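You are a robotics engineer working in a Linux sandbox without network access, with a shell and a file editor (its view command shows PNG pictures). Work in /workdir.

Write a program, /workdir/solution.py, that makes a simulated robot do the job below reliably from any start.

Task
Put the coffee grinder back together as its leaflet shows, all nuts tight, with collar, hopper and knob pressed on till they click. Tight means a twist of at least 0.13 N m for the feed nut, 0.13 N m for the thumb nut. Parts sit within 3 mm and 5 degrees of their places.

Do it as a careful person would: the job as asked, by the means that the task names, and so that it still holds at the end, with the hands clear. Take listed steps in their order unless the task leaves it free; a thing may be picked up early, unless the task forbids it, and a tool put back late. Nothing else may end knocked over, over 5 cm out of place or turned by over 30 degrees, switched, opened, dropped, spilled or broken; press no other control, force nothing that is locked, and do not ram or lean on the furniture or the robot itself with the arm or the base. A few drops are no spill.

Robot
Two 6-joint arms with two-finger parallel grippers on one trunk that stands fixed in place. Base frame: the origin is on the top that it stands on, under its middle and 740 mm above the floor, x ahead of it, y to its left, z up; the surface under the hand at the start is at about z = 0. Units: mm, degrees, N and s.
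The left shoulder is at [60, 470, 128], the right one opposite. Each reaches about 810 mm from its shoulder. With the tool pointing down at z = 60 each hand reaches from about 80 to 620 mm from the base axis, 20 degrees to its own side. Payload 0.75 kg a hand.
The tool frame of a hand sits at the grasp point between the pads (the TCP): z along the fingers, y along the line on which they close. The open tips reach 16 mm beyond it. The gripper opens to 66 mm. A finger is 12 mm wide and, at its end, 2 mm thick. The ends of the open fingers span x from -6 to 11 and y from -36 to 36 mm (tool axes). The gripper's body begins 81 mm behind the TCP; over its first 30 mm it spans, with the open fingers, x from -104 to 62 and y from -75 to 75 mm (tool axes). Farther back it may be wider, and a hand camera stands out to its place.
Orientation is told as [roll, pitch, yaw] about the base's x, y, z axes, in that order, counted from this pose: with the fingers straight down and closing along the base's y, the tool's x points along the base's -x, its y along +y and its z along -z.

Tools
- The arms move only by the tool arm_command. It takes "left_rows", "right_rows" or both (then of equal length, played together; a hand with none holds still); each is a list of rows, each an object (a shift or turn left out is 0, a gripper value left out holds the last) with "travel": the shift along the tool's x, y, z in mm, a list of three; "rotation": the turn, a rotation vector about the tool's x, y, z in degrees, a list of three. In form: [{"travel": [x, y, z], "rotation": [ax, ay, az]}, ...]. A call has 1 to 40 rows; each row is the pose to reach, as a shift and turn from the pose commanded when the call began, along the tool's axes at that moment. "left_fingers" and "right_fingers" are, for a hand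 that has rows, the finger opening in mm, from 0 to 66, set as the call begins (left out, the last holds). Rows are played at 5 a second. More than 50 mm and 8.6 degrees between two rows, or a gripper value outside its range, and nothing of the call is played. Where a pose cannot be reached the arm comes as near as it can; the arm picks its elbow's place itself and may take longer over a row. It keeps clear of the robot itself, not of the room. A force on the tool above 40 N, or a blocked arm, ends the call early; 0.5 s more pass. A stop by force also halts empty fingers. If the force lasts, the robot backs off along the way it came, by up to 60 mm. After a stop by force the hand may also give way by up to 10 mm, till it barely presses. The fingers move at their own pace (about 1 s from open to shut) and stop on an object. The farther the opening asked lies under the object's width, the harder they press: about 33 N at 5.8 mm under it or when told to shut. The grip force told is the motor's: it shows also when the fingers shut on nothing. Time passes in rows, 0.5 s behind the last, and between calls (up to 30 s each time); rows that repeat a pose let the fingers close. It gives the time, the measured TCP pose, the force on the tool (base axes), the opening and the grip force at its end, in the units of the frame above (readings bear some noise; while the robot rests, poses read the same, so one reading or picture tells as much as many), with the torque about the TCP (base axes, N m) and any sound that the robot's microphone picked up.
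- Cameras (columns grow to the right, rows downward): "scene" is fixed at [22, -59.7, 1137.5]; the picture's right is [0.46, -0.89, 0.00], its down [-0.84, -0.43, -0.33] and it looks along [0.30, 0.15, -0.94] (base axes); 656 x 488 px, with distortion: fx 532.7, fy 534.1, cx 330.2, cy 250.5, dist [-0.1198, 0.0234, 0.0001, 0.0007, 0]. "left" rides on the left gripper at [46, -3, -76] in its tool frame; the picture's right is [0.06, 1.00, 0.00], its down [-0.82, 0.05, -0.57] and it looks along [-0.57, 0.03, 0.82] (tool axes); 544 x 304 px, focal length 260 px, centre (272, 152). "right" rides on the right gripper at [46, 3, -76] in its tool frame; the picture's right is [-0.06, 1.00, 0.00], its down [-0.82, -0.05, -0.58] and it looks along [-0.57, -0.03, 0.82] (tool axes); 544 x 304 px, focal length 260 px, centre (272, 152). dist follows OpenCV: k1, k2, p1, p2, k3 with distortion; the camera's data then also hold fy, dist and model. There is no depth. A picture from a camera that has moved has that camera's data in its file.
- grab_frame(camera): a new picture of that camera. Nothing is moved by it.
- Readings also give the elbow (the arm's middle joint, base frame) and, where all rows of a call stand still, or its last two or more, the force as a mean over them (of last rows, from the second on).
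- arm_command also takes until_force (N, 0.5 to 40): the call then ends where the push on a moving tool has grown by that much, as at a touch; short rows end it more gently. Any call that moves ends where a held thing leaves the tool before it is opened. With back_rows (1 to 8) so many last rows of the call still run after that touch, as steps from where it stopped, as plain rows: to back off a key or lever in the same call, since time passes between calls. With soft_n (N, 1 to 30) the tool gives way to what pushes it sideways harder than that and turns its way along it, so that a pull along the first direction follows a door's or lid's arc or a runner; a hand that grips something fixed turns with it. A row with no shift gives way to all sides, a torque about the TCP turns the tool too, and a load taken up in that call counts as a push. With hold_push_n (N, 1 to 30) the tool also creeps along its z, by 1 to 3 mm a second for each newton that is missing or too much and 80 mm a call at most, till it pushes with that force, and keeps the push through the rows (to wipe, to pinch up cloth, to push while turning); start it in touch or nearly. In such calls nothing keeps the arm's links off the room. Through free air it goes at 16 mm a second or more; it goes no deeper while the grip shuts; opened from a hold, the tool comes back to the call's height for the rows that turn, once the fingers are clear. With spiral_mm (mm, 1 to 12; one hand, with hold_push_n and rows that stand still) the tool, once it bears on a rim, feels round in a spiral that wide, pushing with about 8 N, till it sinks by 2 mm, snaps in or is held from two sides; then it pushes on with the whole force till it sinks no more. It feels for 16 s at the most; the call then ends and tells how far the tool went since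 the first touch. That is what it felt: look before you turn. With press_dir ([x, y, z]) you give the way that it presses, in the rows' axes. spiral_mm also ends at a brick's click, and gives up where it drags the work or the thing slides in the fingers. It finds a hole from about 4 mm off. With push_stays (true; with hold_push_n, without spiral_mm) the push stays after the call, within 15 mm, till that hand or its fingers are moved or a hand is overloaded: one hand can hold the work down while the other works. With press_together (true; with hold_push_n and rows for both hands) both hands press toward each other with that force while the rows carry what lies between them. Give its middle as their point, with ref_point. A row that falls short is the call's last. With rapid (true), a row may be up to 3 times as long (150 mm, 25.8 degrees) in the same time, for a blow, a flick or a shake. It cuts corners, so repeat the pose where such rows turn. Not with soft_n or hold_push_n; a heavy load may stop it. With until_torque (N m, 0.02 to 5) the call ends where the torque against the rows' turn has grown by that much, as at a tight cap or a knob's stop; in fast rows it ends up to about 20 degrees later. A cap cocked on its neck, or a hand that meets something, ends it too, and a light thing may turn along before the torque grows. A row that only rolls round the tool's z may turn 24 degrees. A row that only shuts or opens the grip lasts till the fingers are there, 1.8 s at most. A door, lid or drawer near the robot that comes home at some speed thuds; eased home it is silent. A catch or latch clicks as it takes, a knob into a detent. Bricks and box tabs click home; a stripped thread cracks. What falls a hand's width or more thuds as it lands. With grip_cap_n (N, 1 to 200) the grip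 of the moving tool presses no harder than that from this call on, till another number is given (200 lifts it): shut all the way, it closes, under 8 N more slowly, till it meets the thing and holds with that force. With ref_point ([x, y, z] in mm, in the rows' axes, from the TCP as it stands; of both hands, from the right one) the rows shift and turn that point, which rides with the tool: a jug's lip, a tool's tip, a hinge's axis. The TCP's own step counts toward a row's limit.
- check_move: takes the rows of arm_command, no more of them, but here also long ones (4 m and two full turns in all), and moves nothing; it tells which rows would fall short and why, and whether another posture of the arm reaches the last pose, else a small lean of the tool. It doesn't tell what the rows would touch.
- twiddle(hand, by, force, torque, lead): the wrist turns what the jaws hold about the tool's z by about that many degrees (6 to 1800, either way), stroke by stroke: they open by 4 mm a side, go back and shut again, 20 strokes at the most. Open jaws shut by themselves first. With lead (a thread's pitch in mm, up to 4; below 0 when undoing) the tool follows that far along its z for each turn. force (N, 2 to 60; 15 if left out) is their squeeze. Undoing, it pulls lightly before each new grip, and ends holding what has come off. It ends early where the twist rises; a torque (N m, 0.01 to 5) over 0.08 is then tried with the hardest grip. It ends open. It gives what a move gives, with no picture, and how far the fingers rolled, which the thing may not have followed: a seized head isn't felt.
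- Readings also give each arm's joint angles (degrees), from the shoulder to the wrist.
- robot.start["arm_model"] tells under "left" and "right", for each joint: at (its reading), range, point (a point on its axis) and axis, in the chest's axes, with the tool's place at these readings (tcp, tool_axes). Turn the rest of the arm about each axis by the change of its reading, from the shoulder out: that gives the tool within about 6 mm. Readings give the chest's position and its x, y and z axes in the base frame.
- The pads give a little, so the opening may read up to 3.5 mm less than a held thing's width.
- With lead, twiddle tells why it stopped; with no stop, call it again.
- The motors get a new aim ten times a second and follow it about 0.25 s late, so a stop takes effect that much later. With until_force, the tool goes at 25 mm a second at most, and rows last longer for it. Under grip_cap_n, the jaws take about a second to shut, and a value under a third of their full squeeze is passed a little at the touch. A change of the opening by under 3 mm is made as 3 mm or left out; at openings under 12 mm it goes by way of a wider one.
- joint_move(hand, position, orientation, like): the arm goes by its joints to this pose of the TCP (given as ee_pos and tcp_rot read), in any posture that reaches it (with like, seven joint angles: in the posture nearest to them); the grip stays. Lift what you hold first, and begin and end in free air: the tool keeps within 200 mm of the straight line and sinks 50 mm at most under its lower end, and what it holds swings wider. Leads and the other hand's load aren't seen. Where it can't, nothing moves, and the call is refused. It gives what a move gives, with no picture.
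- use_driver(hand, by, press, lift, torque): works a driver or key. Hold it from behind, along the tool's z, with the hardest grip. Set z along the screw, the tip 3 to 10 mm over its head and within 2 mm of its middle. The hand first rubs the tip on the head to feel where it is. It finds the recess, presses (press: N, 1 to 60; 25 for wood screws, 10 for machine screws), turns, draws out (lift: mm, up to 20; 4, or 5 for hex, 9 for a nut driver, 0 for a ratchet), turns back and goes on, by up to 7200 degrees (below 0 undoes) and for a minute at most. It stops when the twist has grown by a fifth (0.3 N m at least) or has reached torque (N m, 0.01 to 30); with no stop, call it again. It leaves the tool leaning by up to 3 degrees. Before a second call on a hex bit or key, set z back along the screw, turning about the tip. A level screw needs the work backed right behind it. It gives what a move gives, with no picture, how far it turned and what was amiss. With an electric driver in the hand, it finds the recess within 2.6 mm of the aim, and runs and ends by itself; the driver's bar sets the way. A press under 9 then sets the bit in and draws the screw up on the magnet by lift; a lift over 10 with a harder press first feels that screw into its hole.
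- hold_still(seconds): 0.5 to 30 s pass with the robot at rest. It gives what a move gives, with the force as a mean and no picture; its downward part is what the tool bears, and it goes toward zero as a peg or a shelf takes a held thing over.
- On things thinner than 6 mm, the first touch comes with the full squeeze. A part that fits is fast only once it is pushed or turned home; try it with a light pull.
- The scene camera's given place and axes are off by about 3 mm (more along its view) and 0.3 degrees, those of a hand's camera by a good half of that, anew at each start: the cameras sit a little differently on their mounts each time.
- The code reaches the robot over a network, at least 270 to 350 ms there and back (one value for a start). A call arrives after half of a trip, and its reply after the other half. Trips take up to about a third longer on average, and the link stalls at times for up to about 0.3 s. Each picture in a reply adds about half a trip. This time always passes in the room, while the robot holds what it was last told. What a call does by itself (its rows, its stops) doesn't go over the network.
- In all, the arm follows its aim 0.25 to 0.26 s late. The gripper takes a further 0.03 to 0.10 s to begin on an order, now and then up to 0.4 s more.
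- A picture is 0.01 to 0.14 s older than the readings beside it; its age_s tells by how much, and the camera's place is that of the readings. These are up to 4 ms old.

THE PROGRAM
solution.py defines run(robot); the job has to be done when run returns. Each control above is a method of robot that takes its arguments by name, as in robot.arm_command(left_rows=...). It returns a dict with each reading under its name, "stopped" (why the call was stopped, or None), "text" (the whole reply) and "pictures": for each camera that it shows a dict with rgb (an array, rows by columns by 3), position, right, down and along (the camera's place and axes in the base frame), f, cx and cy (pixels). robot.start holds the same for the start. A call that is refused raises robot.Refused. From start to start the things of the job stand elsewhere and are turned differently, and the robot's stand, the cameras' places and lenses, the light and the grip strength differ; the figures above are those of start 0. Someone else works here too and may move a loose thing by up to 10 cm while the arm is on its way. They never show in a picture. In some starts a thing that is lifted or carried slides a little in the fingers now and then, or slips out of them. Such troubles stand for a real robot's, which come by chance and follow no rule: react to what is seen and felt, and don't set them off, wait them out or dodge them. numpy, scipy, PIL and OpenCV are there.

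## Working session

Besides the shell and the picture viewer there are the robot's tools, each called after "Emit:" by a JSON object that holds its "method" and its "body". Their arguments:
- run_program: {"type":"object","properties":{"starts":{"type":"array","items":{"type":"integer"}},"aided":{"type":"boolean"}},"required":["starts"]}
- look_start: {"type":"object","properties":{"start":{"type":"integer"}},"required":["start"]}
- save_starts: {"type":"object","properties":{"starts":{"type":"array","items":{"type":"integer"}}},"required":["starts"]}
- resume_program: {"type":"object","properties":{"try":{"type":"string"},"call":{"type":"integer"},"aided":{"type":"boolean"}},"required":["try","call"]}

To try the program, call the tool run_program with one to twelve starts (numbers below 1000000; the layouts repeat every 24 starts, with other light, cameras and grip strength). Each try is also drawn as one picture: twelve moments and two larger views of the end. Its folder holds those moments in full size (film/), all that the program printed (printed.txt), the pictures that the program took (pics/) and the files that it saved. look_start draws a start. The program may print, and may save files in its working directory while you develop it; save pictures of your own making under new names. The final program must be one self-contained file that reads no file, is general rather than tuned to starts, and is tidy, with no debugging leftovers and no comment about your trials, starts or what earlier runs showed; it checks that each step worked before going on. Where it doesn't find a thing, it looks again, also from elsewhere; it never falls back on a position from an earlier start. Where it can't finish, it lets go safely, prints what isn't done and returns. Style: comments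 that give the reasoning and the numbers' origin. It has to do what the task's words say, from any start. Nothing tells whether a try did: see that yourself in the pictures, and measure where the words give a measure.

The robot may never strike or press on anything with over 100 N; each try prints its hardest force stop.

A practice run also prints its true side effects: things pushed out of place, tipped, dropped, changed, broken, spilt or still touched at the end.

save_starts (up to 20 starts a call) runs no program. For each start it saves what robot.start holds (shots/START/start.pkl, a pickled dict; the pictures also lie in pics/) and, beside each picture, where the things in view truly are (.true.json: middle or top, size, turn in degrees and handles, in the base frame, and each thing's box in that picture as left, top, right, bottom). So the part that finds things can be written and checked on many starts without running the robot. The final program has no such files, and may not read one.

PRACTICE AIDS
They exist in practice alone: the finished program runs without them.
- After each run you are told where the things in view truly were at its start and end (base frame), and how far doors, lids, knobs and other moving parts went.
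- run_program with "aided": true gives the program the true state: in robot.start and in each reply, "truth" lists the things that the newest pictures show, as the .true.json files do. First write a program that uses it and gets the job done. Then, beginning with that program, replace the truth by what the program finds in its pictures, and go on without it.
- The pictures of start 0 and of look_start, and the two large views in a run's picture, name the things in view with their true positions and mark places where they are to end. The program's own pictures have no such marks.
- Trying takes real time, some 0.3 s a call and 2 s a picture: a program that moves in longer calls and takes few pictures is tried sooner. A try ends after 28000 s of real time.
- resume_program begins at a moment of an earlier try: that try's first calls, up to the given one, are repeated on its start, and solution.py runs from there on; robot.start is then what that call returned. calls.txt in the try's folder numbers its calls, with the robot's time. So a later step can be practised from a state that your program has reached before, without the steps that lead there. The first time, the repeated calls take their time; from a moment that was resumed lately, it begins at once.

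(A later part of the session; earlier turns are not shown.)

```bash
cd /workdir; cat src/d_arm.py
```

```text
# ---------------------------------------------------------------------- arms

# Joint ranges with a few degrees to spare. The elbow is kept off straight (11 degrees)
# and the wrist off its singularity (0), where the arm would swing round.
LOWEST = np.radians([-170, -95, 27, -170, 14, -170])
HIGHEST = np.radians([170, 67, 165, 170, 121, 170])
# Friction: how far each joint stops short of its command, from moves back and forth.
PLAY = np.radians([0.16, 0.95, 0.33, 0.16, 0.24, 0.1])
STIFFNESS = 1000 * np.array([43, 265, 227, 10.4, 37.1, 10.4])  # N mm a radian
NO_LOAD = np.zeros((0, 4))


class Stopped(Failed):
    """A move ended early."""


def sag(side, q):
    """How far the joints hang beyond their command; fitted to free moves."""
    reach = np.hypot(*(forward(side, q)[:2, 3] - SHOULDER[side][:2]))
    return np.radians([0, 0.17 + 0.0019 * reach, 0.4, 0, 0, 0])


def between(a, b, t):
    """The pose that share of the way from a to b."""
    return pose(a[:3, 3] + t * (b[:3, 3] - a[:3, 3]),
                turn(t * turn_of(b[:3, :3] @ a[:3, :3].T)) @ a[:3, :3])


def swung(q, by):
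    """Joint angles with the waist turned by so many degrees."""
    return q + np.radians([by, 0, 0, 0, 0, 0])


def joint_line(stops):
    """Joint angles every 2 degrees along straight joint moves through these stops."""
    return np.vstack([stops[0]] + [
        np.linspace(a, b, 2 + int(np.degrees(np.abs(b - a).max()) / 2))[1:]
        for a, b in zip(stops, stops[1:])])


def load_of(shape, hold):
    """A held shape as balls in the tool frame."""
    points = apply(hold, shape.rims[0][::3])
    return np.column_stack([points, np.ones(len(points))])


class Arm:
    """One arm. Its poses are true ones, not those of its readings; joint angles are as read."""

    def __init__(self, robot, side):
        self.robot, self.side = robot, side
        self.lag = np.zeros(6)  # the share of PLAY taken up, from the last motion
        self.strain = np.zeros(6)  # how far the command lies beyond what the hand touches
        self.clicked = False
        self.carry(None)
        self.take(robot.start)
        self.told_mount = inv(self.read) @ camera_pose(robot.start["pictures"][side])
        self.camera_seat = self.told_mount
        self.set_errors(np.zeros(len(ERROR_SPREAD)))

    def set_errors(self, errors):
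        self.errors = errors
        self.offset = np.radians(errors[:6])
        self.mount = pose(self.camera_seat[:3, 3] + errors[6:9],
                          turn(errors[9:12]) @ self.camera_seat[:3, :3])
        self.stand = (pose(SHOULDER[self.side] + errors[12:15], turn([*errors[15:], 0]))
                      @ pose(-SHOULDER[self.side]))

    def carry(self, thing, hold=None):
        """Keep in mind what the hand holds, and its pose in the tool frame."""
        self.held, self.hold = thing, hold
        self.load = load_of(thing.shape, hold) if thing else NO_LOAD

    # ---- readings

    def take(self, reply):
        def value(name):
            return reply[f"{self.side}_{name}"]

        turned = Rotation.from_euler("xyz", value("tcp_rot"), degrees=True).as_matrix()
        self.read = pose(value("ee_pos"), turned @ TOOL_DOWN)
        # The pose is told more finely than the joints are.
        told, solved = joints_of(self.side, value("joint angles")), inverse(self.side, self.read)
        self.q = solved if solved is not None and np.abs(solved - told).max() < 0.05 else told
        self.width, self.force = value("gripper_width"), np.array(value("wrist_force"))
        self.reply = reply
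        self.clicked |= any(line.startswith("heard") and ("snap" in line or "click" in line)
                            for line in reply["text"].splitlines())
        return reply

    def pose_at(self, q):
        return self.stand @ forward(self.side, q + self.offset)

    def joints_for(self, T):
        q = inverse(self.side, inv(self.stand) @ T)
        return None if q is None else q - self.offset

    @property
    def tool(self):
        return self.pose_at(self.q)

    def look(self):
        return View(self, self.robot.grab_frame(camera=self.side)["pictures"][self.side])

    # ---- planning

    def solve(self, T):
        """Joint angles for a pose, or None where the arm can't take it."""
        q = self.joints_for(T)
        return None if q is None or (q < LOWEST).any() or (q > HIGHEST).any() else q

    def balls(self, q, width, load):
        """The upper arm's knee, the forearm, the hand and its load, in the base frame."""
        elbow, wrist, T, _ = links(self.side, q + self.offset)
        knee = SHOULDER[self.side] + rot_z(q[0]) @ rot_y(q[1]) @ (UPPER_ARM * UP)
        middles = np.vstack([knee, elbow + np.outer(np.linspace(0, 1, 7), wrist - elbow)])
        return np.vstack([np.column_stack([middles, np.full(8, 38.0)]),
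                          moved(self.stand @ T, np.vstack([hand_balls(width), load]))])

    def gap(self, q, solids, width):
        """The room left round the arm and its load."""
        balls = self.balls(q, width, self.load)
        return min(solids.gaps(balls).min(), (balls[:, 2] - balls[:, 3]).min())

    def way_up(self, q, height):
        """Joint angles every 50 mm or less on the way up, the arm drawn in where it has to be."""
        T, inward, stops = forward(self.side, q), -level(np.degrees(q[0])), [q]
        for up in np.linspace(0, height, 1 - height // -50)[1:]:
            for back in range(0, 301, 10):
                found = inverse(self.side, shifted(T, up * UP + back * inward))
                if found is not None and found[2] > min(q[2], np.radians(30)):
                    stops.append(np.clip(found, LOWEST, HIGHEST))
                    break
        return stops

    def ways_out(self, q):
        """Ways up from a pose, each with about its length. A stretched arm can't rise without
        drawing in, so some begin with a swing of the waist."""
        ways = [(height, self.way_up(q, height)) for height in (0, 20, 50, 100, 150, 220, 300)]
        low = self.way_up(q, 10)
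        return ways + [(height + 20 * abs(swing), low + self.way_up(swung(low[-1], swing), height))
                       for swing in (8, -8) for height in (100, 200, 300)]

    def route(self, goal, solids, width):
        """A joint path with 25 mm of room, or as much as its two ends leave."""
        gap = functools.cache(lambda *q: self.gap(np.array(q), solids, width))
        best = -np.inf, None
        for swing, (_, first), (_, last) in sorted(
                itertools.product((0, 20, -20, 40, -40), self.ways_out(self.q), self.ways_out(goal)),
                key=lambda way: 10 * abs(way[0]) + way[1][0] + way[2][0]):
            # Up, perhaps aside, over, and down again.
            path = joint_line(first + [swung(first[-1], swing), swung(last[-1], swing)] + last[::-1])
            tips = np.array([forward(self.side, q)[:3, 3] for q in path])
            along = np.r_[0, np.cumsum(np.linalg.norm(np.diff(tips, axis=0), axis=1))]
            # The room asked for grows away from the ends.
            need = np.minimum(gap(*self.q) + 0.15 * along, gap(*goal) + 0.15 * (along[-1] - along)) - 2
            worst = np.inf
            for k in np.argsort(need):
                room = min(need[k], 25)
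                worst = min(worst, (gap(*path[k]) - room) / max(room, 4))
                if worst <= best[0]:
                    break
            if worst >= 0:
                return path
            best = max(best, (worst, path), key=lambda b: b[0])
        if best[0] < -0.7:
            raise Failed(f"the {self.side} arm finds no free way")
        return best[1]

    # ---- moving

    def command(self, rows, fingers=None, **options):
        options[f"{self.side}_rows"] = rows
        if fingers is not None:
            options[f"{self.side}_fingers"] = float(np.clip(fingers, 0, 66))
        return self.take(self.robot.arm_command(**options))

    def rows_through(self, path, strains, lags=None):
        """Rows that bring the joints to these angles, allowing for sag and friction."""
        def commanded():
            return forward(self.side, q - sag(self.side, q) + self.lag * PLAY + self.strain)

        q = self.q
        start, rows = inv(commanded()), []
        for k, (wanted, self.strain) in enumerate(zip(path, strains)):
            moves = np.abs(wanted - q) > np.radians(0.04)
            self.lag = lags[k] if lags else np.where(moves, np.sign(wanted - q), self.lag)
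            q = wanted
            step = start @ commanded()
            rows.append({"travel": step[:3, 3].tolist(),
                         "rotation": turn_of(step[:3, :3]).tolist()})
        return rows

    def check(self, reply):
        if reply["stopped"]:
            # The robot has taken the measured pose for its command.
            self.lag, self.strain = np.zeros(6), sag(self.side, self.q)
            raise Stopped(reply["stopped"])

    def follow(self, path, fingers=None, pace=1.0, strain=None, **options):
        """Run along a dense joint path, easing in and out.

        With a strain, the hand is expected to touch something: the command ends that far
        beyond the path, and what the joints then fall short is kept in mind, so that the
        next free move can take it back.
        """
        poses = [forward(self.side, q) for q in path]
        # At full pace a row takes 28 mm, 5.5 degrees of turn or 6 of a joint, which
        # leaves room under the robot's limits for taking up the play.
        effort = np.cumsum(np.r_[0, np.divide([
            max(np.linalg.norm(b[:3, 3] - a[:3, 3]) / 28,
                np.linalg.norm(turn_of(b[:3, :3] @ a[:3, :3].T)) / 5.5,
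                np.degrees(np.abs(qb - qa).max()) / 6, 1e-6)
            for a, b, qa, qb in zip(poses, poses[1:], path, path[1:])], pace)])
        change = (0 if strain is None else strain) - self.strain
        count = max(effort[-1] - 1.3, np.degrees(np.abs(change).max()) - 1, 0)
        steps = np.r_[0.5, np.ones(int(np.ceil(count))), 0.6, 0.2]
        shares = np.cumsum(steps) / steps.sum()
        stops = np.column_stack([np.interp(shares * effort[-1], effort, joint)
                                 for joint in np.transpose(path)])
        strains = self.strain + np.outer(shares, change)
        # 30 rows turn by less than half a circle, so their rotation vectors don't wrap.
        for part in np.array_split(np.arange(len(stops)), -(-len(stops) // 30)):
            self.check(self.command(self.rows_through(stops[part], strains[part]), fingers, **options))
            fingers = None
        if strain is not None:
            self.strain = self.strain + stops[-1] - self.q

    def push(self, force, point):
        """Push a point of the room straight down with that force.

        The joints are springs, and each is strained by its own share of the force, on top of
        its friction. A command that merely lay deeper would tip the hand.
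        """
        q = self.q
        strain = -force * jacobian(self.side, q + self.offset, point)[2] / STIFFNESS
        lag = np.sign(strain) * (np.abs(strain) > np.radians(0.2))
        strains = self.strain + np.outer([0.3, 0.6, 0.9, 1, 1], strain - self.strain)
        self.check(self.command(self.rows_through([q] * 5, strains, [lag] * 5)))
        self.strain = self.strain + q - self.q

    def relax(self):
        """Take the strain and the friction's lag out of the command, so that the hand stays
        where it is when it lets go."""
        self.strain, self.lag = self.strain + self.lag * PLAY, np.zeros(6)
        self.follow([self.q, self.q])

    def travel(self, T, solids, fingers=None):
        """Go to a pose round the obstacles."""
        goal = self.solve(T)
        if goal is None:
            raise Failed(f"a pose is out of the {self.side} arm's reach")
        width = max(self.width, fingers or 0)
        path = self.route(goal, solids, width)
        gaps = np.array([self.gap(q, solids, width) for q in path])
        pace = np.clip(gaps[1:] / 25, 0.4, 1)  # a slow arm keeps closer to its path
        # The fingers open only where there is room for it.
        roomy = np.argmax(gaps > 6)
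        if width > self.width + 2 and 0 < roomy < len(path) - 1:
            self.follow(path[:roomy + 1], pace=pace[:roomy])
            path, pace = path[roomy:], pace[roomy:]
        self.follow(path, fingers, pace)

    def line(self, T, fingers=None, pace=0.6, strain=None, **options):
        """Go straight to a pose."""
        start = self.tool
        count = 2 + int(np.linalg.norm(T[:3, 3] - start[:3, 3]) / 5
                        + np.linalg.norm(turn_of(T[:3, :3] @ start[:3, :3].T)) / 3)
        path = [self.joints_for(between(start, T, t)) for t in np.linspace(0, 1, count)[1:]]
        if any(q is None for q in path):
            raise Failed(f"a line leaves the {self.side} arm's reach")
        self.follow(np.unwrap([self.q] + path, axis=0), fingers, pace, strain, **options)

    def downward(self):
        """The joints' turns for a millimetre straight down, and their lag on that way.

        A joint that hardly takes part is left in the middle of its play: there friction holds
        it against the command's jitter, which is most of a millimetre.
        """
        J = jacobian(self.side, self.q + self.offset, self.tool[:3, 3])
        down = np.linalg.solve(J, [0, 0, -1, 0, 0, 0])
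        return down, np.sign(down) * (np.abs(down) > np.radians(0.025))

    def settle(self, T, point, side, height, angle, tries=4):
        """Hop up and come down again, till a point of the tool is within these tolerances of
        where a pose puts it. Coming from above, no joint has to turn back on the way further down."""
        scale = 1 / np.array([side, side, height, angle, angle, 2 * angle])
        for _ in range(tries):
            now = self.tool
            at = apply(now, point)
            error = scale * np.r_[apply(T, point) - at, turn_of(T[:3, :3] @ now[:3, :3].T)]
            if max(np.hypot(*error[:2]), abs(error[2]), np.hypot(*error[3:5]), abs(error[5])) < 1:
                return
            down, lag = self.downward()
            J = scale[:, None] * jacobian(self.side, self.q + self.offset, at)
            # The shoulder has the most play, so it is stirred only where that can't be helped.
            for K in (J * [1, abs(lag[1]), 1, 1, 1, 1], J):
                step = np.linalg.solve(K.T @ K + 400 * np.eye(6), K.T @ error)
                if np.linalg.norm(K @ step - error) < 0.7:
                    break
            first = np.where(lag, -lag, np.sign(step) * (np.abs(step) > np.radians(0.03)))
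            path = self.q + step - np.outer([5, 5, 2.5, 0.8, 0], down)
            self.check(self.command(self.rows_through(path, 0 * path, [first] * 2 + [lag] * 3)))

    def sink(self, by):
        """Command the hand that far straight down from where it is; it may touch something."""
        down, lag = self.downward()
        path = self.q + np.outer([0.4, 0.75, 0.93, 1], by * down)
        self.check(self.command(self.rows_through(path, 0 * path, [lag] * 4)))
        self.strain = path[-1] - self.q

    def roll(self, to, step, point=(0, 0, 0), **options):
        """Turn the last joint to an angle, so many degrees a row. Tells if that ended early."""
        by = to - np.degrees(self.q[5])
        rows = [{"rotation": [0, 0, angle]} for angle in np.linspace(0, by, int(abs(by) / step) + 2)[1:]]
        if np.any(point):
            options["ref_point"] = list(map(float, point))
        try:
            self.check(self.command(rows, **options))
        except Stopped as stop:
            if "torque" not in str(stop):
                raise
            return True
        return False

    def twist(self, torque, point):
        """Wind the last joint's command on till the motor holds that torque. Tells if it does,
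        in two readings running: one alone may be off by 0.05 N m."""
        held = [0.0]
        while len(held) < 9 and min(held[-2:]) < torque:
            by = np.degrees(1000 * max(torque + 0.05 - held[-1], 0.03) / STIFFNESS[5])
            self.check(self.command([{"rotation": [0, 0, by]}] * 4, ref_point=point.tolist()))
            held.append(-self.read[:3, 2] @ self.reply[f"{self.side}_torque"])
            note("twist", by, held[-1], np.degrees(self.q[5]))
        return min(held[-2:]) >= torque

    def fingers(self, width, **options):
        return self.command([{"travel": [0, 0, 0]}] * 3, width, **options)

    def aim(self, target, distance, R, off=24.0):
        """The pose in which the camera sees a target that far away, that many degrees off
        the tool's z: at 24 it shows between the open fingers."""
        ray = R @ [-np.sin(np.radians(off)), 0, np.cos(np.radians(off))]
        return pose(target - distance * ray - R @ self.mount[:3, 3], R)
```

```bash
cd /workdir; cat src/f_parts.py src/h_plan.py; cat dev/dbg.py dev/ed.py dev/build.py
```

```text
# --------------------------------------------------------------------- parts
# All sizes were measured by fitting these outlines to close pictures from several sides.
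# A part's frame has its origin under its foot, as it stands in the grinder. The grinder's
# frame lies on the table under the tower's axis, with x to its front.

PLATE_TOP, CHAMBER_FLOOR, TOWER_TOP, STUD_TOP, SHAFT_TOP = 14.0, 125.0, 143.0, 175.0, 155.0
STUDS = [tuple(42 * level(a)[:2]) for a in (60, 180, 300)]
SOCKET, PIN, BRACKET, CUP_MARK = (98, -58), (98, 58), (78, 0), (90, 0)
CUP_STOPS = [tuple(CUP_MARK + 31 * level(a)[:2]) for a in (110, 156, 204, 250)]
PLATE_MIDDLE, PLATE_HALF = np.array([34.25, 0, 0]), np.array([90.25, 76])
PLATE_CORNERS = [PLATE_MIDDLE + (*PLATE_HALF * signs, PLATE_TOP)
                 for signs in ((-1, -1), (1, -1), (1, 1), (-1, 1))]
BASE = Shape(
    (0, 0, [(0, PLATE_TOP), (52, PLATE_TOP), (52, 125), (52, TOWER_TOP), (28.8, TOWER_TOP),
            (28.8, CHAMBER_FLOOR), (3.6, CHAMBER_FLOOR), (3.6, TOWER_TOP), (2.2, TOWER_TOP),
            (2.2, SHAFT_TOP), (0, SHAFT_TOP)]),
    *[(*stud, rod(2.9, TOWER_TOP, STUD_TOP)) for stud in STUDS],
    (*SOCKET, ring(10.1, 14.1, PLATE_TOP, 31.7)), (*PIN, rod(2.6, PLATE_TOP, 25)),
    (*BRACKET, ring(11.2, 17, 113, 121)),
    (*CUP_MARK, [(25.3, PLATE_TOP), (26.9, PLATE_TOP)]),
    *[(*stop, rod(2.6, PLATE_TOP, 20.5)) for stop in CUP_STOPS],
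    lines=zip(PLATE_CORNERS, PLATE_CORNERS[1:] + PLATE_CORNERS[:1]))

# The base as an obstacle: the chamber's wall is a ring of posts.
BASE_CYLINDERS = (
    [(0, 0, 52, 0, CHAMBER_FLOOR), (0, 0, 3.6, 0, SHAFT_TOP), (*SOCKET, 14.1, 0, 31.7),
     (*PIN, 2.6, 0, 25), (*BRACKET, 17, 113, 121), (52, 0, 11, 110, 138)]
    + [(*40.4 * level(a)[:2], 11.6, 0, TOWER_TOP) for a in range(0, 360, 15)]
    + [(*stud, 2.9, 0, STUD_TOP) for stud in STUDS])

# Redness, blueness and brightness, as logarithms over the table's; measured.
COLOURS = {"brass": (0.2, -0.75, -0.4), "red": (0.85, -0.07, -0.4), "steel": (0, 0.02, -0.1),
           "black": (0, 0.02, -0.8), "blue": (-0.23, 0.38, -0.55), "cream": (0.05, -0.11, -0.1),
           "wood": (0.22, -0.19, -0.55), "orange": (0.6, -0.69, -0.33)}


class Kind:
    """A sort of part: its shape and colour, where the fingers take it (height on its
    axis, and its width there) and where in the grinder each of that sort belongs."""

    def __init__(self, name, outline, colour, grip, seats, more=()):
        self.name, self.colour = name, np.array(COLOURS[colour])
        hue = self.colour[:2] if np.linalg.norm(self.colour[:2]) > 0.25 else None
        self.shape = Shape((0, 0, outline), *more, hue=hue)
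        self.grip_height, self.grip_width = grip
        self.seats = [upright(*seat) for seat in seats]
        self.round = not more
        self.usual_tilt = 90 if name == "thumb nut" else 0
        self.rests = self.find_rests()

    def find_rests(self):
        """The tilts (0 upright, 180 upside down) at which it stays lying: where its centre
        of mass is lower than at the tilts round about."""
        corners = np.array(self.shape.pieces[0][2], float)
        inside = np.array([(r, z) for r in np.arange(0.25, 36, 0.5) for z in np.arange(0.25, 70, 0.5)
                           if cv2.pointPolygonTest(corners.astype(np.float32), (r, z), False) > 0])
        self.centre = np.average(inside[:, 1], weights=inside[:, 0])
        t = np.radians(np.arange(-1, 182))[:, None]
        high = (corners[:, 0] * np.abs(np.sin(t)) + (self.centre - corners[:, 1]) * np.cos(t)).max(1)
        rests = np.flatnonzero((high[1:-1] < high[:-2]) & (high[1:-1] < high[2:])).tolist()
        # A plain ring looks the same on either end.
        return rests[:-1] if len(corners) == 4 else rests


WASHER = Kind("thrust washer", ring(4.2, 12.7, 0, 8), "brass", (6.2, 25.4), [(0, 0, CHAMBER_FLOOR)])
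CARRIER = Kind("burr carrier", [(4.1, 0), (26, 0), (26, 3.6), (8.1, 3.6), (8.1, 12.4), (4.1, 12.4)],
               "red", (9.6, 16.2), [(0, 0, 133)])
BURR = Kind("lower burr", [(9.3, 0), (24, 0), (24, 8), (9.3, 7.5)],
            "steel", (6.4, 48), [(0, 0, 136.6)])
FEED_NUT = Kind("feed nut", [(0, 0), (11.3, 0), (11.3, 2.6), (9.4, 2.6), (9.4, 21), (4.9, 25.2),
                             (0, 25.2)], "black", (13.5, 18.8), [(0, 0, 145.4)])
SPRING = Kind("die spring", ring(4, 5.8, 0, 14.5), "blue", (9.5, 11.6),
              [(*stud, TOWER_TOP) for stud in STUDS])
HOLDER = Kind("upper burr holder", [(12.8, 0), (23, 0), (23, 12), (35.9, 12), (35.9, 18.6),
                                    (17.9, 19), (17.9, 34), (12.8, 34)],
              "black", (26.5, 35.8), [(0, 0, 147)],
              [(*stud, ring(3.5, 10.1, 12, 18.6)) for stud in STUDS])
THUMB_NUT = Kind("thumb nut", [(3.8, 0), (7.4, 0), (7.4, 13), (9.6, 15), (9.6, 26.8), (0, 26.8),
                               (0, 10), (3.8, 10)],
                 "brass", (21, 19.4), [(*stud, 165.6) for stud in STUDS])
COLLAR = Kind("grind collar", ring(18.4, 26.7, 0, 12.5), "red", (8.5, 53.4), [(0, 0, 166)])
HOPPER = Kind("hopper", [(9, 0), (12.4, 0), (12.4, 6.5), (30, 27.2), (30, 59.5), (26.7, 59.5),
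                         (26.7, 30), (20.8, 30), (9, 7.5)], "cream", (48, 60), [(0, 0, 173.5)])
GUARD = Kind("bean guard", [(0, 0), (25.5, 0), (25.5, 2.6), (5.1, 7.2), (5.1, 21.7), (0, 21.7)],
             "steel", (15, 10.2), [(0, 0, 203.5)])
LID = Kind("hopper lid", [(0, 0), (25.1, 0), (25.1, 5.7), (30.4, 5.7), (30.4, 10.7), (28.9, 12.3),
                          (7.4, 15.8), (7.4, 17.8), (10, 17.8), (10, 26.7), (8, 28.8), (0, 28.8)],
           "wood", (22.5, 20), [(0, 0, 227.5)])
BRUSH = Kind("brush", [(0, 0), (8.9, 0), (8.9, 37), (6.9, 40), (6.9, 48.5), (8.3, 66), (0, 66)],
             "wood", (31, 17.8), [(*SOCKET, PLATE_TOP)])
KNOB = Kind("knob", [(0, 0), (12.8, 0), (12.8, 16.7), (11.1, 19), (0, 19)],
            "orange", (11, 25.6), [(*PIN, PLATE_TOP)])
SPOUT = Kind("spout", [(0, 0), (9.4, 0), (9.4, 25.7), (14, 25.7), (14, 39.6), (12, 41.6), (0, 41.6)],
             "brass", (34, 28), [(*BRACKET, 95.3)])
CUP = Kind("dosing cup", [(0, 0), (25.5, 0), (26.9, 1.6), (26.9, 54.7), (25.8, 54.7), (25.8, 3.8),
                          (24.3, 2.3), (0, 2.3)], "steel", (38, 53.8), [(*CUP_MARK, PLATE_TOP)])
# In the leaflet's order.
KINDS = (WASHER, CARRIER, BURR, FEED_NUT, SPRING, HOLDER, THUMB_NUT, COLLAR, HOPPER, GUARD, LID,
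         BRUSH, KNOB, SPOUT, CUP)
STEPS = [(kind, seat) for kind in KINDS for seat in kind.seats]
NUTS = (FEED_NUT, THUMB_NUT)
# The parts that click, each with the opening at which the fingertips fit on its top.
PRESSED = {COLLAR: 43, HOPPER: 54.7, KNOB: 13}
# How far above its seat a part has to start, to be clear of what it goes over or into.
ENTRY = {WASHER: 30, CARRIER: 22, BURR: 8.8, FEED_NUT: 9.6, SPRING: 32, HOLDER: 16,
         THUMB_NUT: 9.4, COLLAR: 15, HOPPER: 7.5, GUARD: 29.5, LID: 5.7, BRUSH: 17.7, KNOB: 11,
         SPOUT: 25.7, CUP: 7}
# The fingers don't fit between the burr and the chamber's wall: it falls the last 4 mm.
REST = {BURR: 4, FEED_NUT: 6.6, THUMB_NUT: 5.8, COLLAR: 1.5, HOPPER: 1.5, KNOB: 1.5}
for _kind in KINDS:
    _kind.entry, _kind.rest = ENTRY[_kind], REST.get(_kind, 0)
PITCH = 1.1  # of the threads, from how fast a nut sinks

# ------------------------------------------------------------------ planning

GRIP = np.array([3.7, 0.0, 13.0])  # the middle of the pads, 3 mm from their tips
NUT_GRIP = np.array([0.0, 0.0, 13.0])  # a nut has to lie on the axis that the wrist turns round
TIPS = np.array([3.7, 0.0, 16.5])
LEANS = (0, 12, -12, 24, -24, 36, -36, 45, 54)
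ROOMY = 10.0  # more room than this round the hand is of no further use


def merit(arm, poses, solids, width, enough=ROOMY):
    """How well the hand suits in all these poses, or -inf where it doesn't fit at all.

    Room counts up to enough; a stretched elbow or a joint near its end counts against it.
    """
    worst = np.inf
    for T in poses:
        q = arm.solve(T)
        if q is None:
            return -np.inf
        # The bigger balls stand for parts whose shape is known less well.
        balls = arm.balls(q, width, NO_LOAD) * [1, 1, 1, 1.3]
        gap = solids.gaps(balls).min()
        if gap < 0 or (balls[:, 2] - balls[:, 3]).min() < 0.3:
            return -np.inf
        cramped = np.maximum(15 - np.degrees(np.minimum(q - LOWEST, HIGHEST - q)), 0).sum()
        twisted = np.degrees(abs(q[3]) + 0.3 * abs(q[5]))
        worst = min(worst, min(gap, enough) - 0.2 * cramped - 0.02 * twisted)
    return worst


class Grasp:
    """A way to take a thing: the hand's yaw and lean, and the point on the thing's axis."""

    def __init__(self, thing, yaw, lean, height, width):
        self.thing, self.yaw, self.lean, self.height, self.width = thing, yaw, lean, height, width
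        self.first_yaw = heading(thing.pose[:3, 2])
        self.opening = min(66.0, width + 16)

    @property
    def tool(self):
        """The hand's pose; it follows the thing as that is measured anew."""
        thing, yaw = self.thing, self.yaw
        if 20 < thing.tilt < 160:
            yaw += wrap(heading(thing.pose[:3, 2]) - self.first_yaw, 180)
        R = tool_axes(yaw, self.lean)
        on_axis = thing.kind in NUTS and thing.tilt < 20 and not self.lean
        return pose(apply(thing.pose, [0, 0, self.height]) - R @ (NUT_GRIP if on_axis else GRIP), R)

    @property
    def hold(self):
        """The thing's pose in the hand."""
        return inv(self.tool) @ self.thing.pose

    def backed(self, by=None):
        """The hand drawn back along its fingers; by default to where it takes its last look."""
        return self.tool @ pose((0, 0, -(by or 40 + self.thing.shape.height - self.height)))

    @property
    def way(self):
        return [self.tool, self.backed(20), self.backed()]


def grasps(arm, thing, solids):
    """The ways in which the arm can take a loose thing, the best first."""
    kind, shape = thing.kind, thing.shape
    if thing.tilt < 20:
        ways = [(yaw, kind.grip_height, kind.grip_width) for yaw in range(0, 360, 15)]
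    else:
        along = heading(thing.pose[:3, 2])
        ways = ([(along + k, kind.grip_height, kind.grip_width) for k in (0, 180)]
                + [(along + k, shape.height / 2, shape.height) for k in (90, 270)])
    found = []
    for (yaw, height, width), lean in itertools.product(ways, LEANS):
        grasp = Grasp(thing, yaw, lean, height, width)
        poses = grasp.way
        grasp.merit = merit(arm, poses, solids, grasp.opening)
        if grasp.merit == -np.inf and arm.solve(poses[0]) is not None:
            grasp.opening = min(66.0, width + 7)
            grasp.merit = merit(arm, poses, solids, grasp.opening) - 6
        if grasp.merit > -np.inf:
            grasp.merit -= 0.1 * abs(lean)
            found.append(grasp)
    return sorted(found, key=lambda g: -g.merit)


def best_seating(arm, kind, grinder, seat, solids, hold, width):
    """The merit of a hold for putting a part in its seat, and the hand's pose there."""
    best = -np.inf, None
    for spin in range(0, 360, 10 if kind.round else 120):
        tool = grinder.pose @ seat @ upright(0, 0, 0, spin) @ inv(hold)
        good = merit(arm, way_in(kind, grinder, tool), solids, min(66, width + 4))
        best = max(best, (good, tool), key=lambda b: b[0])
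    # A leaning hand aims less well, and beyond 24 degrees its camera looks over the seat.
    lean = np.degrees(np.arcsin(-hold[0, 2]))
    return best[0] - 0.1 * abs(lean) - 0.2 * max(lean - 24, 0), best[1]


def rests(arms, kind, spots, tilt, solids):
    """Poses of a part on these spots, tilted by that much, each after its bonus, the best first.

    A part that is laid on its side is to be stood up next, by a quarter turn of a hand that
    has taken it leaning back, so there has to be room for that hand.
    """
    found = []
    for (spot, bonus), yaw in itertools.product(spots, range(0, 360, 20)):
        goal = resting(kind, spot, tilt, yaw)
        if tilt % 180:
            grasp = Grasp(Thing(kind, goal), yaw, -24, kind.grip_height, kind.grip_width)
            bonus += max(merit(arm, grasp.way, solids, grasp.opening) - ROOMY - 5 * k
                         for k, arm in enumerate(arms))
        found.append((bonus, goal))
    return sorted(found, key=lambda f: -f[0])


def best_rest(arm, goals, solids, hold, width):
    """The merit and the pose of the best of these ways to set a held part down."""
    best = -np.inf, None
    for bonus, goal in goals:
        if bonus + ROOMY > best[0]:
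            tool = goal @ inv(hold)
            good = merit(arm, [tool, shifted(tool, 30 * UP)], solids, min(66, width + 10))
            best = max(best, (good + bonus, goal), key=lambda b: b[0])
    return best


def best_pair(options, rate):
    """The grasp that suits best together with what is to follow; rate tells that from a hold.

    Returns the sum of both merits, the grasp and what rate gave.
    """
    best, known = (-np.inf, None, None), {}
    for grasp in options:
        hold = grasp.hold
        # A round thing is held alike whenever its axis lies alike in the hand.
        key = tuple(np.round(hold[:3, 2 if grasp.thing.kind.round else slice(3)].ravel(), 1))
        if key not in known and grasp.merit + ROOMY > best[0]:
            known[key] = rate(hold, grasp.width)
            best = max(best, (grasp.merit + known[key][0], grasp, known[key][1]), key=lambda b: b[0])
    return best


def shadow(poses, width):
    """The room that the hand takes in these poses, as far as loose things reach up."""
    balls = np.vstack([moved(T, hand_balls(width)) for T in poses])
    return Solids([(x, y, r, z - r - 10, 200) for x, y, z, r in balls if z - r < 90])


def aligned(goal, hold, tool, round_part=True):
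    """A goal pose of a held part, spun about its own axis so that the hand is turned as in
    that pose of the tool. A part with three ears may be spun by thirds only."""
    M = goal[:3, :3].T @ tool[:3, :3] @ hold[:3, :3]
    spin = np.degrees(np.arctan2(M[1, 0] - M[0, 1], M[0, 0] + M[1, 1]))
    return goal @ upright(0, 0, 0, spin if round_part else spin - wrap(spin, 120))


def way_out(kind, tool):
    """The shift that takes the opened hand clear of a part in its seat."""
    return -45 * tool[:3, 2] if kind in (SPOUT, CUP) else 45 * UP


def way_in(kind, grinder, tool):
    """The hand's poses on a part's way to its seat, and on its own way out."""
    if kind is CUP:  # the spout hangs over its place
        shifts = [11 * UP + 50 * grinder.pose[:3, 0], 11 * UP, 0 * UP]
    else:
        # The collar and the hopper come in over the thumb nuts.
        first = {BURR: 29, HOLDER: 34, COLLAR: 36, HOPPER: 27}.get(kind, kind.entry + 11)
        shifts = np.outer([first, first / 2, kind.rest if kind is BURR else 0], UP)
    if kind in (SPOUT, CUP):
        shifts = [*shifts, way_out(kind, tool)]
    return [shifted(tool, by) for by in shifts]
"""Development helpers: notes, overlays, checkpoints."""
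import sys,pickle,io,os,json,time;sys.path.insert(0,'/workdir/dev')
import prog
from prog import *
from rec import Rec
from PIL import Image
np.set_printoptions(precision=1,suppress=True,linewidth=200)
class G: robot=None;log=None
def fmt(a):
    if isinstance(a,(float,np.floating)): return f'{a:.2f}'
    if isinstance(a,np.ndarray): return '['+' '.join(f'{x:.1f}' for x in a.ravel())+']'
    return str(a)
def draw(view,items,screens=(),k=2):
    im=cv2.resize(view.rgb,None,fx=k,fy=k,interpolation=cv2.INTER_CUBIC)
    if im.mean()<100: im=(255*(im/255.)**0.7).astype(np.uint8)
    for i,((sh,T),col) in enumerate(zip(items,[(0,255,0),(255,0,255),(0,255,255)]*9)):
        _,uv,n=outline_in(view,sh,T,screens if i==0 else ())
        for p in (uv+.5)*k-.5: cv2.circle(im,tuple(np.round(p*8).astype(int)),6,col,-1,cv2.LINE_AA,3)
    return im[::-1,::-1]
def note(*a,view=None,items=(),screens=(),show=False):
    line=f'{G.robot.n} '+' '.join(map(fmt,a))
    if items and a[0] in ('hold','held','inspect','locate') and G.robot.truth:
        sh,T=items[0];m=apply(T,[0,0,sh.height/2])
        o=min(G.robot.truth,key=lambda o:np.linalg.norm(o['centre']-m)+50*(a[1].split()[-1] not in o['name']))
        line+=f" TRUE {fmt(o['centre']-m)} tilt {o.get('tilt')}"
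    if show or G.loud: print(line)
    G.log.write(line+'\n');G.log.flush()
    if view is not None: Image.fromarray(draw(view,items,screens)).save(f'n{G.robot.n:04d}_{a[0]}.jpg',quality=88)
class P(pickle.Pickler):
    def persistent_id(s,o):
        if isinstance(o,Kind): return KINDS.index(o)
        if isinstance(o,Rec): return 'robot'
class U(pickle.Unpickler):
    def persistent_load(s,i): return G.robot if i=='robot' else KINDS[i]
def dump(o,f):
    with open(f,'wb') as h: P(h).dump(o)
def undump(f): return U(open(f,'rb')).load()
def mark(job,name,**extra):
    dump((job,extra),f'ck{G.robot.n:04d}.pkl');note('MARK',name)
def setup(robot,loud=False):
    G.robot=Rec(robot);G.log=open('log.txt','w');G.loud=loud;prog.note=note;prog.mark=mark;return G.robot
def resume(run,n):
    job,extra=undump(f'/workdir/runs/{run}/ck{n:04d}.pkl')
    if G.robot: G.robot.n=n
    for t in job.loose: t.shape=t.kind.shape
    for a in job.arms:
        if not hasattr(a,'clicked'): a.clicked=False
    if not hasattr(job,'rounds'): job.rounds=1
    if not hasattr(job,'unchecked'): job.unchecked=[]
    g=Grinder(job.grinder.pose)
    for p in job.grinder.parts: g.add(Thing(p.kind,min(p.kind.seats,key=lambda s:np.abs(s-p.pose).sum())))
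    job.grinder=g
    return job,extra
def some(robot,kinds):
    job=Job(robot);job.begin();mark(job,'begun')
    for kind,seat in STEPS:
        if kind in kinds:
            try: job.persist(job.put_in,kind,seat)
            except Failed as e: note('FAILED',e,show=True);job.free_hands()
    job.withdraw()
def go(job):
    try: job.assemble();print('DONE')
    except Failed as e: note('FAILED',e,show=True)
    job.withdraw()
def offline(loud=True):
    class R: n=0;truth=None
    G.robot=R();G.log=open('/dev/null','w');G.loud=loud;prog.note=lambda *a,**k:note(*a) ;prog.mark=lambda *a,**k:None
def ck(run,n):
    import glob
    m=max(k for k in (int(f[-8:-4]) for f in glob.glob(f'/workdir/runs/{run}/ck*.pkl')) if k<=n)
    return resume(run,m)
def grabs(run):
    return [int(l.split()[0]) for l in open(f'/workdir/runs/{run}/calls.txt') if 'grab_frame' in l]
def load_view(run,n,job):
    """The picture grabbed in call n."""
    import glob
    d=f'/workdir/runs/{run}';k=grabs(run).index(n)
    fs=sorted((f for f in glob.glob(f'{d}/pics/*.png') if '/000_' not in f),key=lambda f:int(f.split('/')[-1].split('_')[0]));assert len(fs)==len(grabs(run)),(len(fs),len(grabs(run)));f=fs[k];side=f.split('_')[-1][:-4]
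    p=json.load(open(f[:-3]+'json'));p['rgb']=np.array(Image.open(f).convert('RGB'))
    arm=getattr(job,side);w=66
    for l in open(d+'/replies.txt'):
        if l.startswith('--- ') and int(l.split()[1])>n: break
        if l.startswith(side+'_gripper_width'): w=float(l.split()[1])
    arm.q=inverse(side,camera_pose(p)@inv(arm.told_mount));arm.width=w
    return View(arm,p)
def edit(p,*pairs):
    p='/workdir/'+p;s=open(p).read()
    for a,b in zip(pairs[::2],pairs[1::2]):
        if isinstance(a,tuple):
            i=s.index(a[0]);j=s.index(a[1],i) if a[1] else len(s);s=s[:i]+b+s[j:]
        else:
            assert s.count(a)==1,(s.count(a),a);s=s.replace(a,b)
    open(p,'w').write(s)
import glob
src=''.join(open(f).read() for f in sorted(glob.glob('/workdir/src/*.py')))
open('/workdir/dev/prog.py','w').write(src+'\n\ndef note(*a,**k): pass\n')
```

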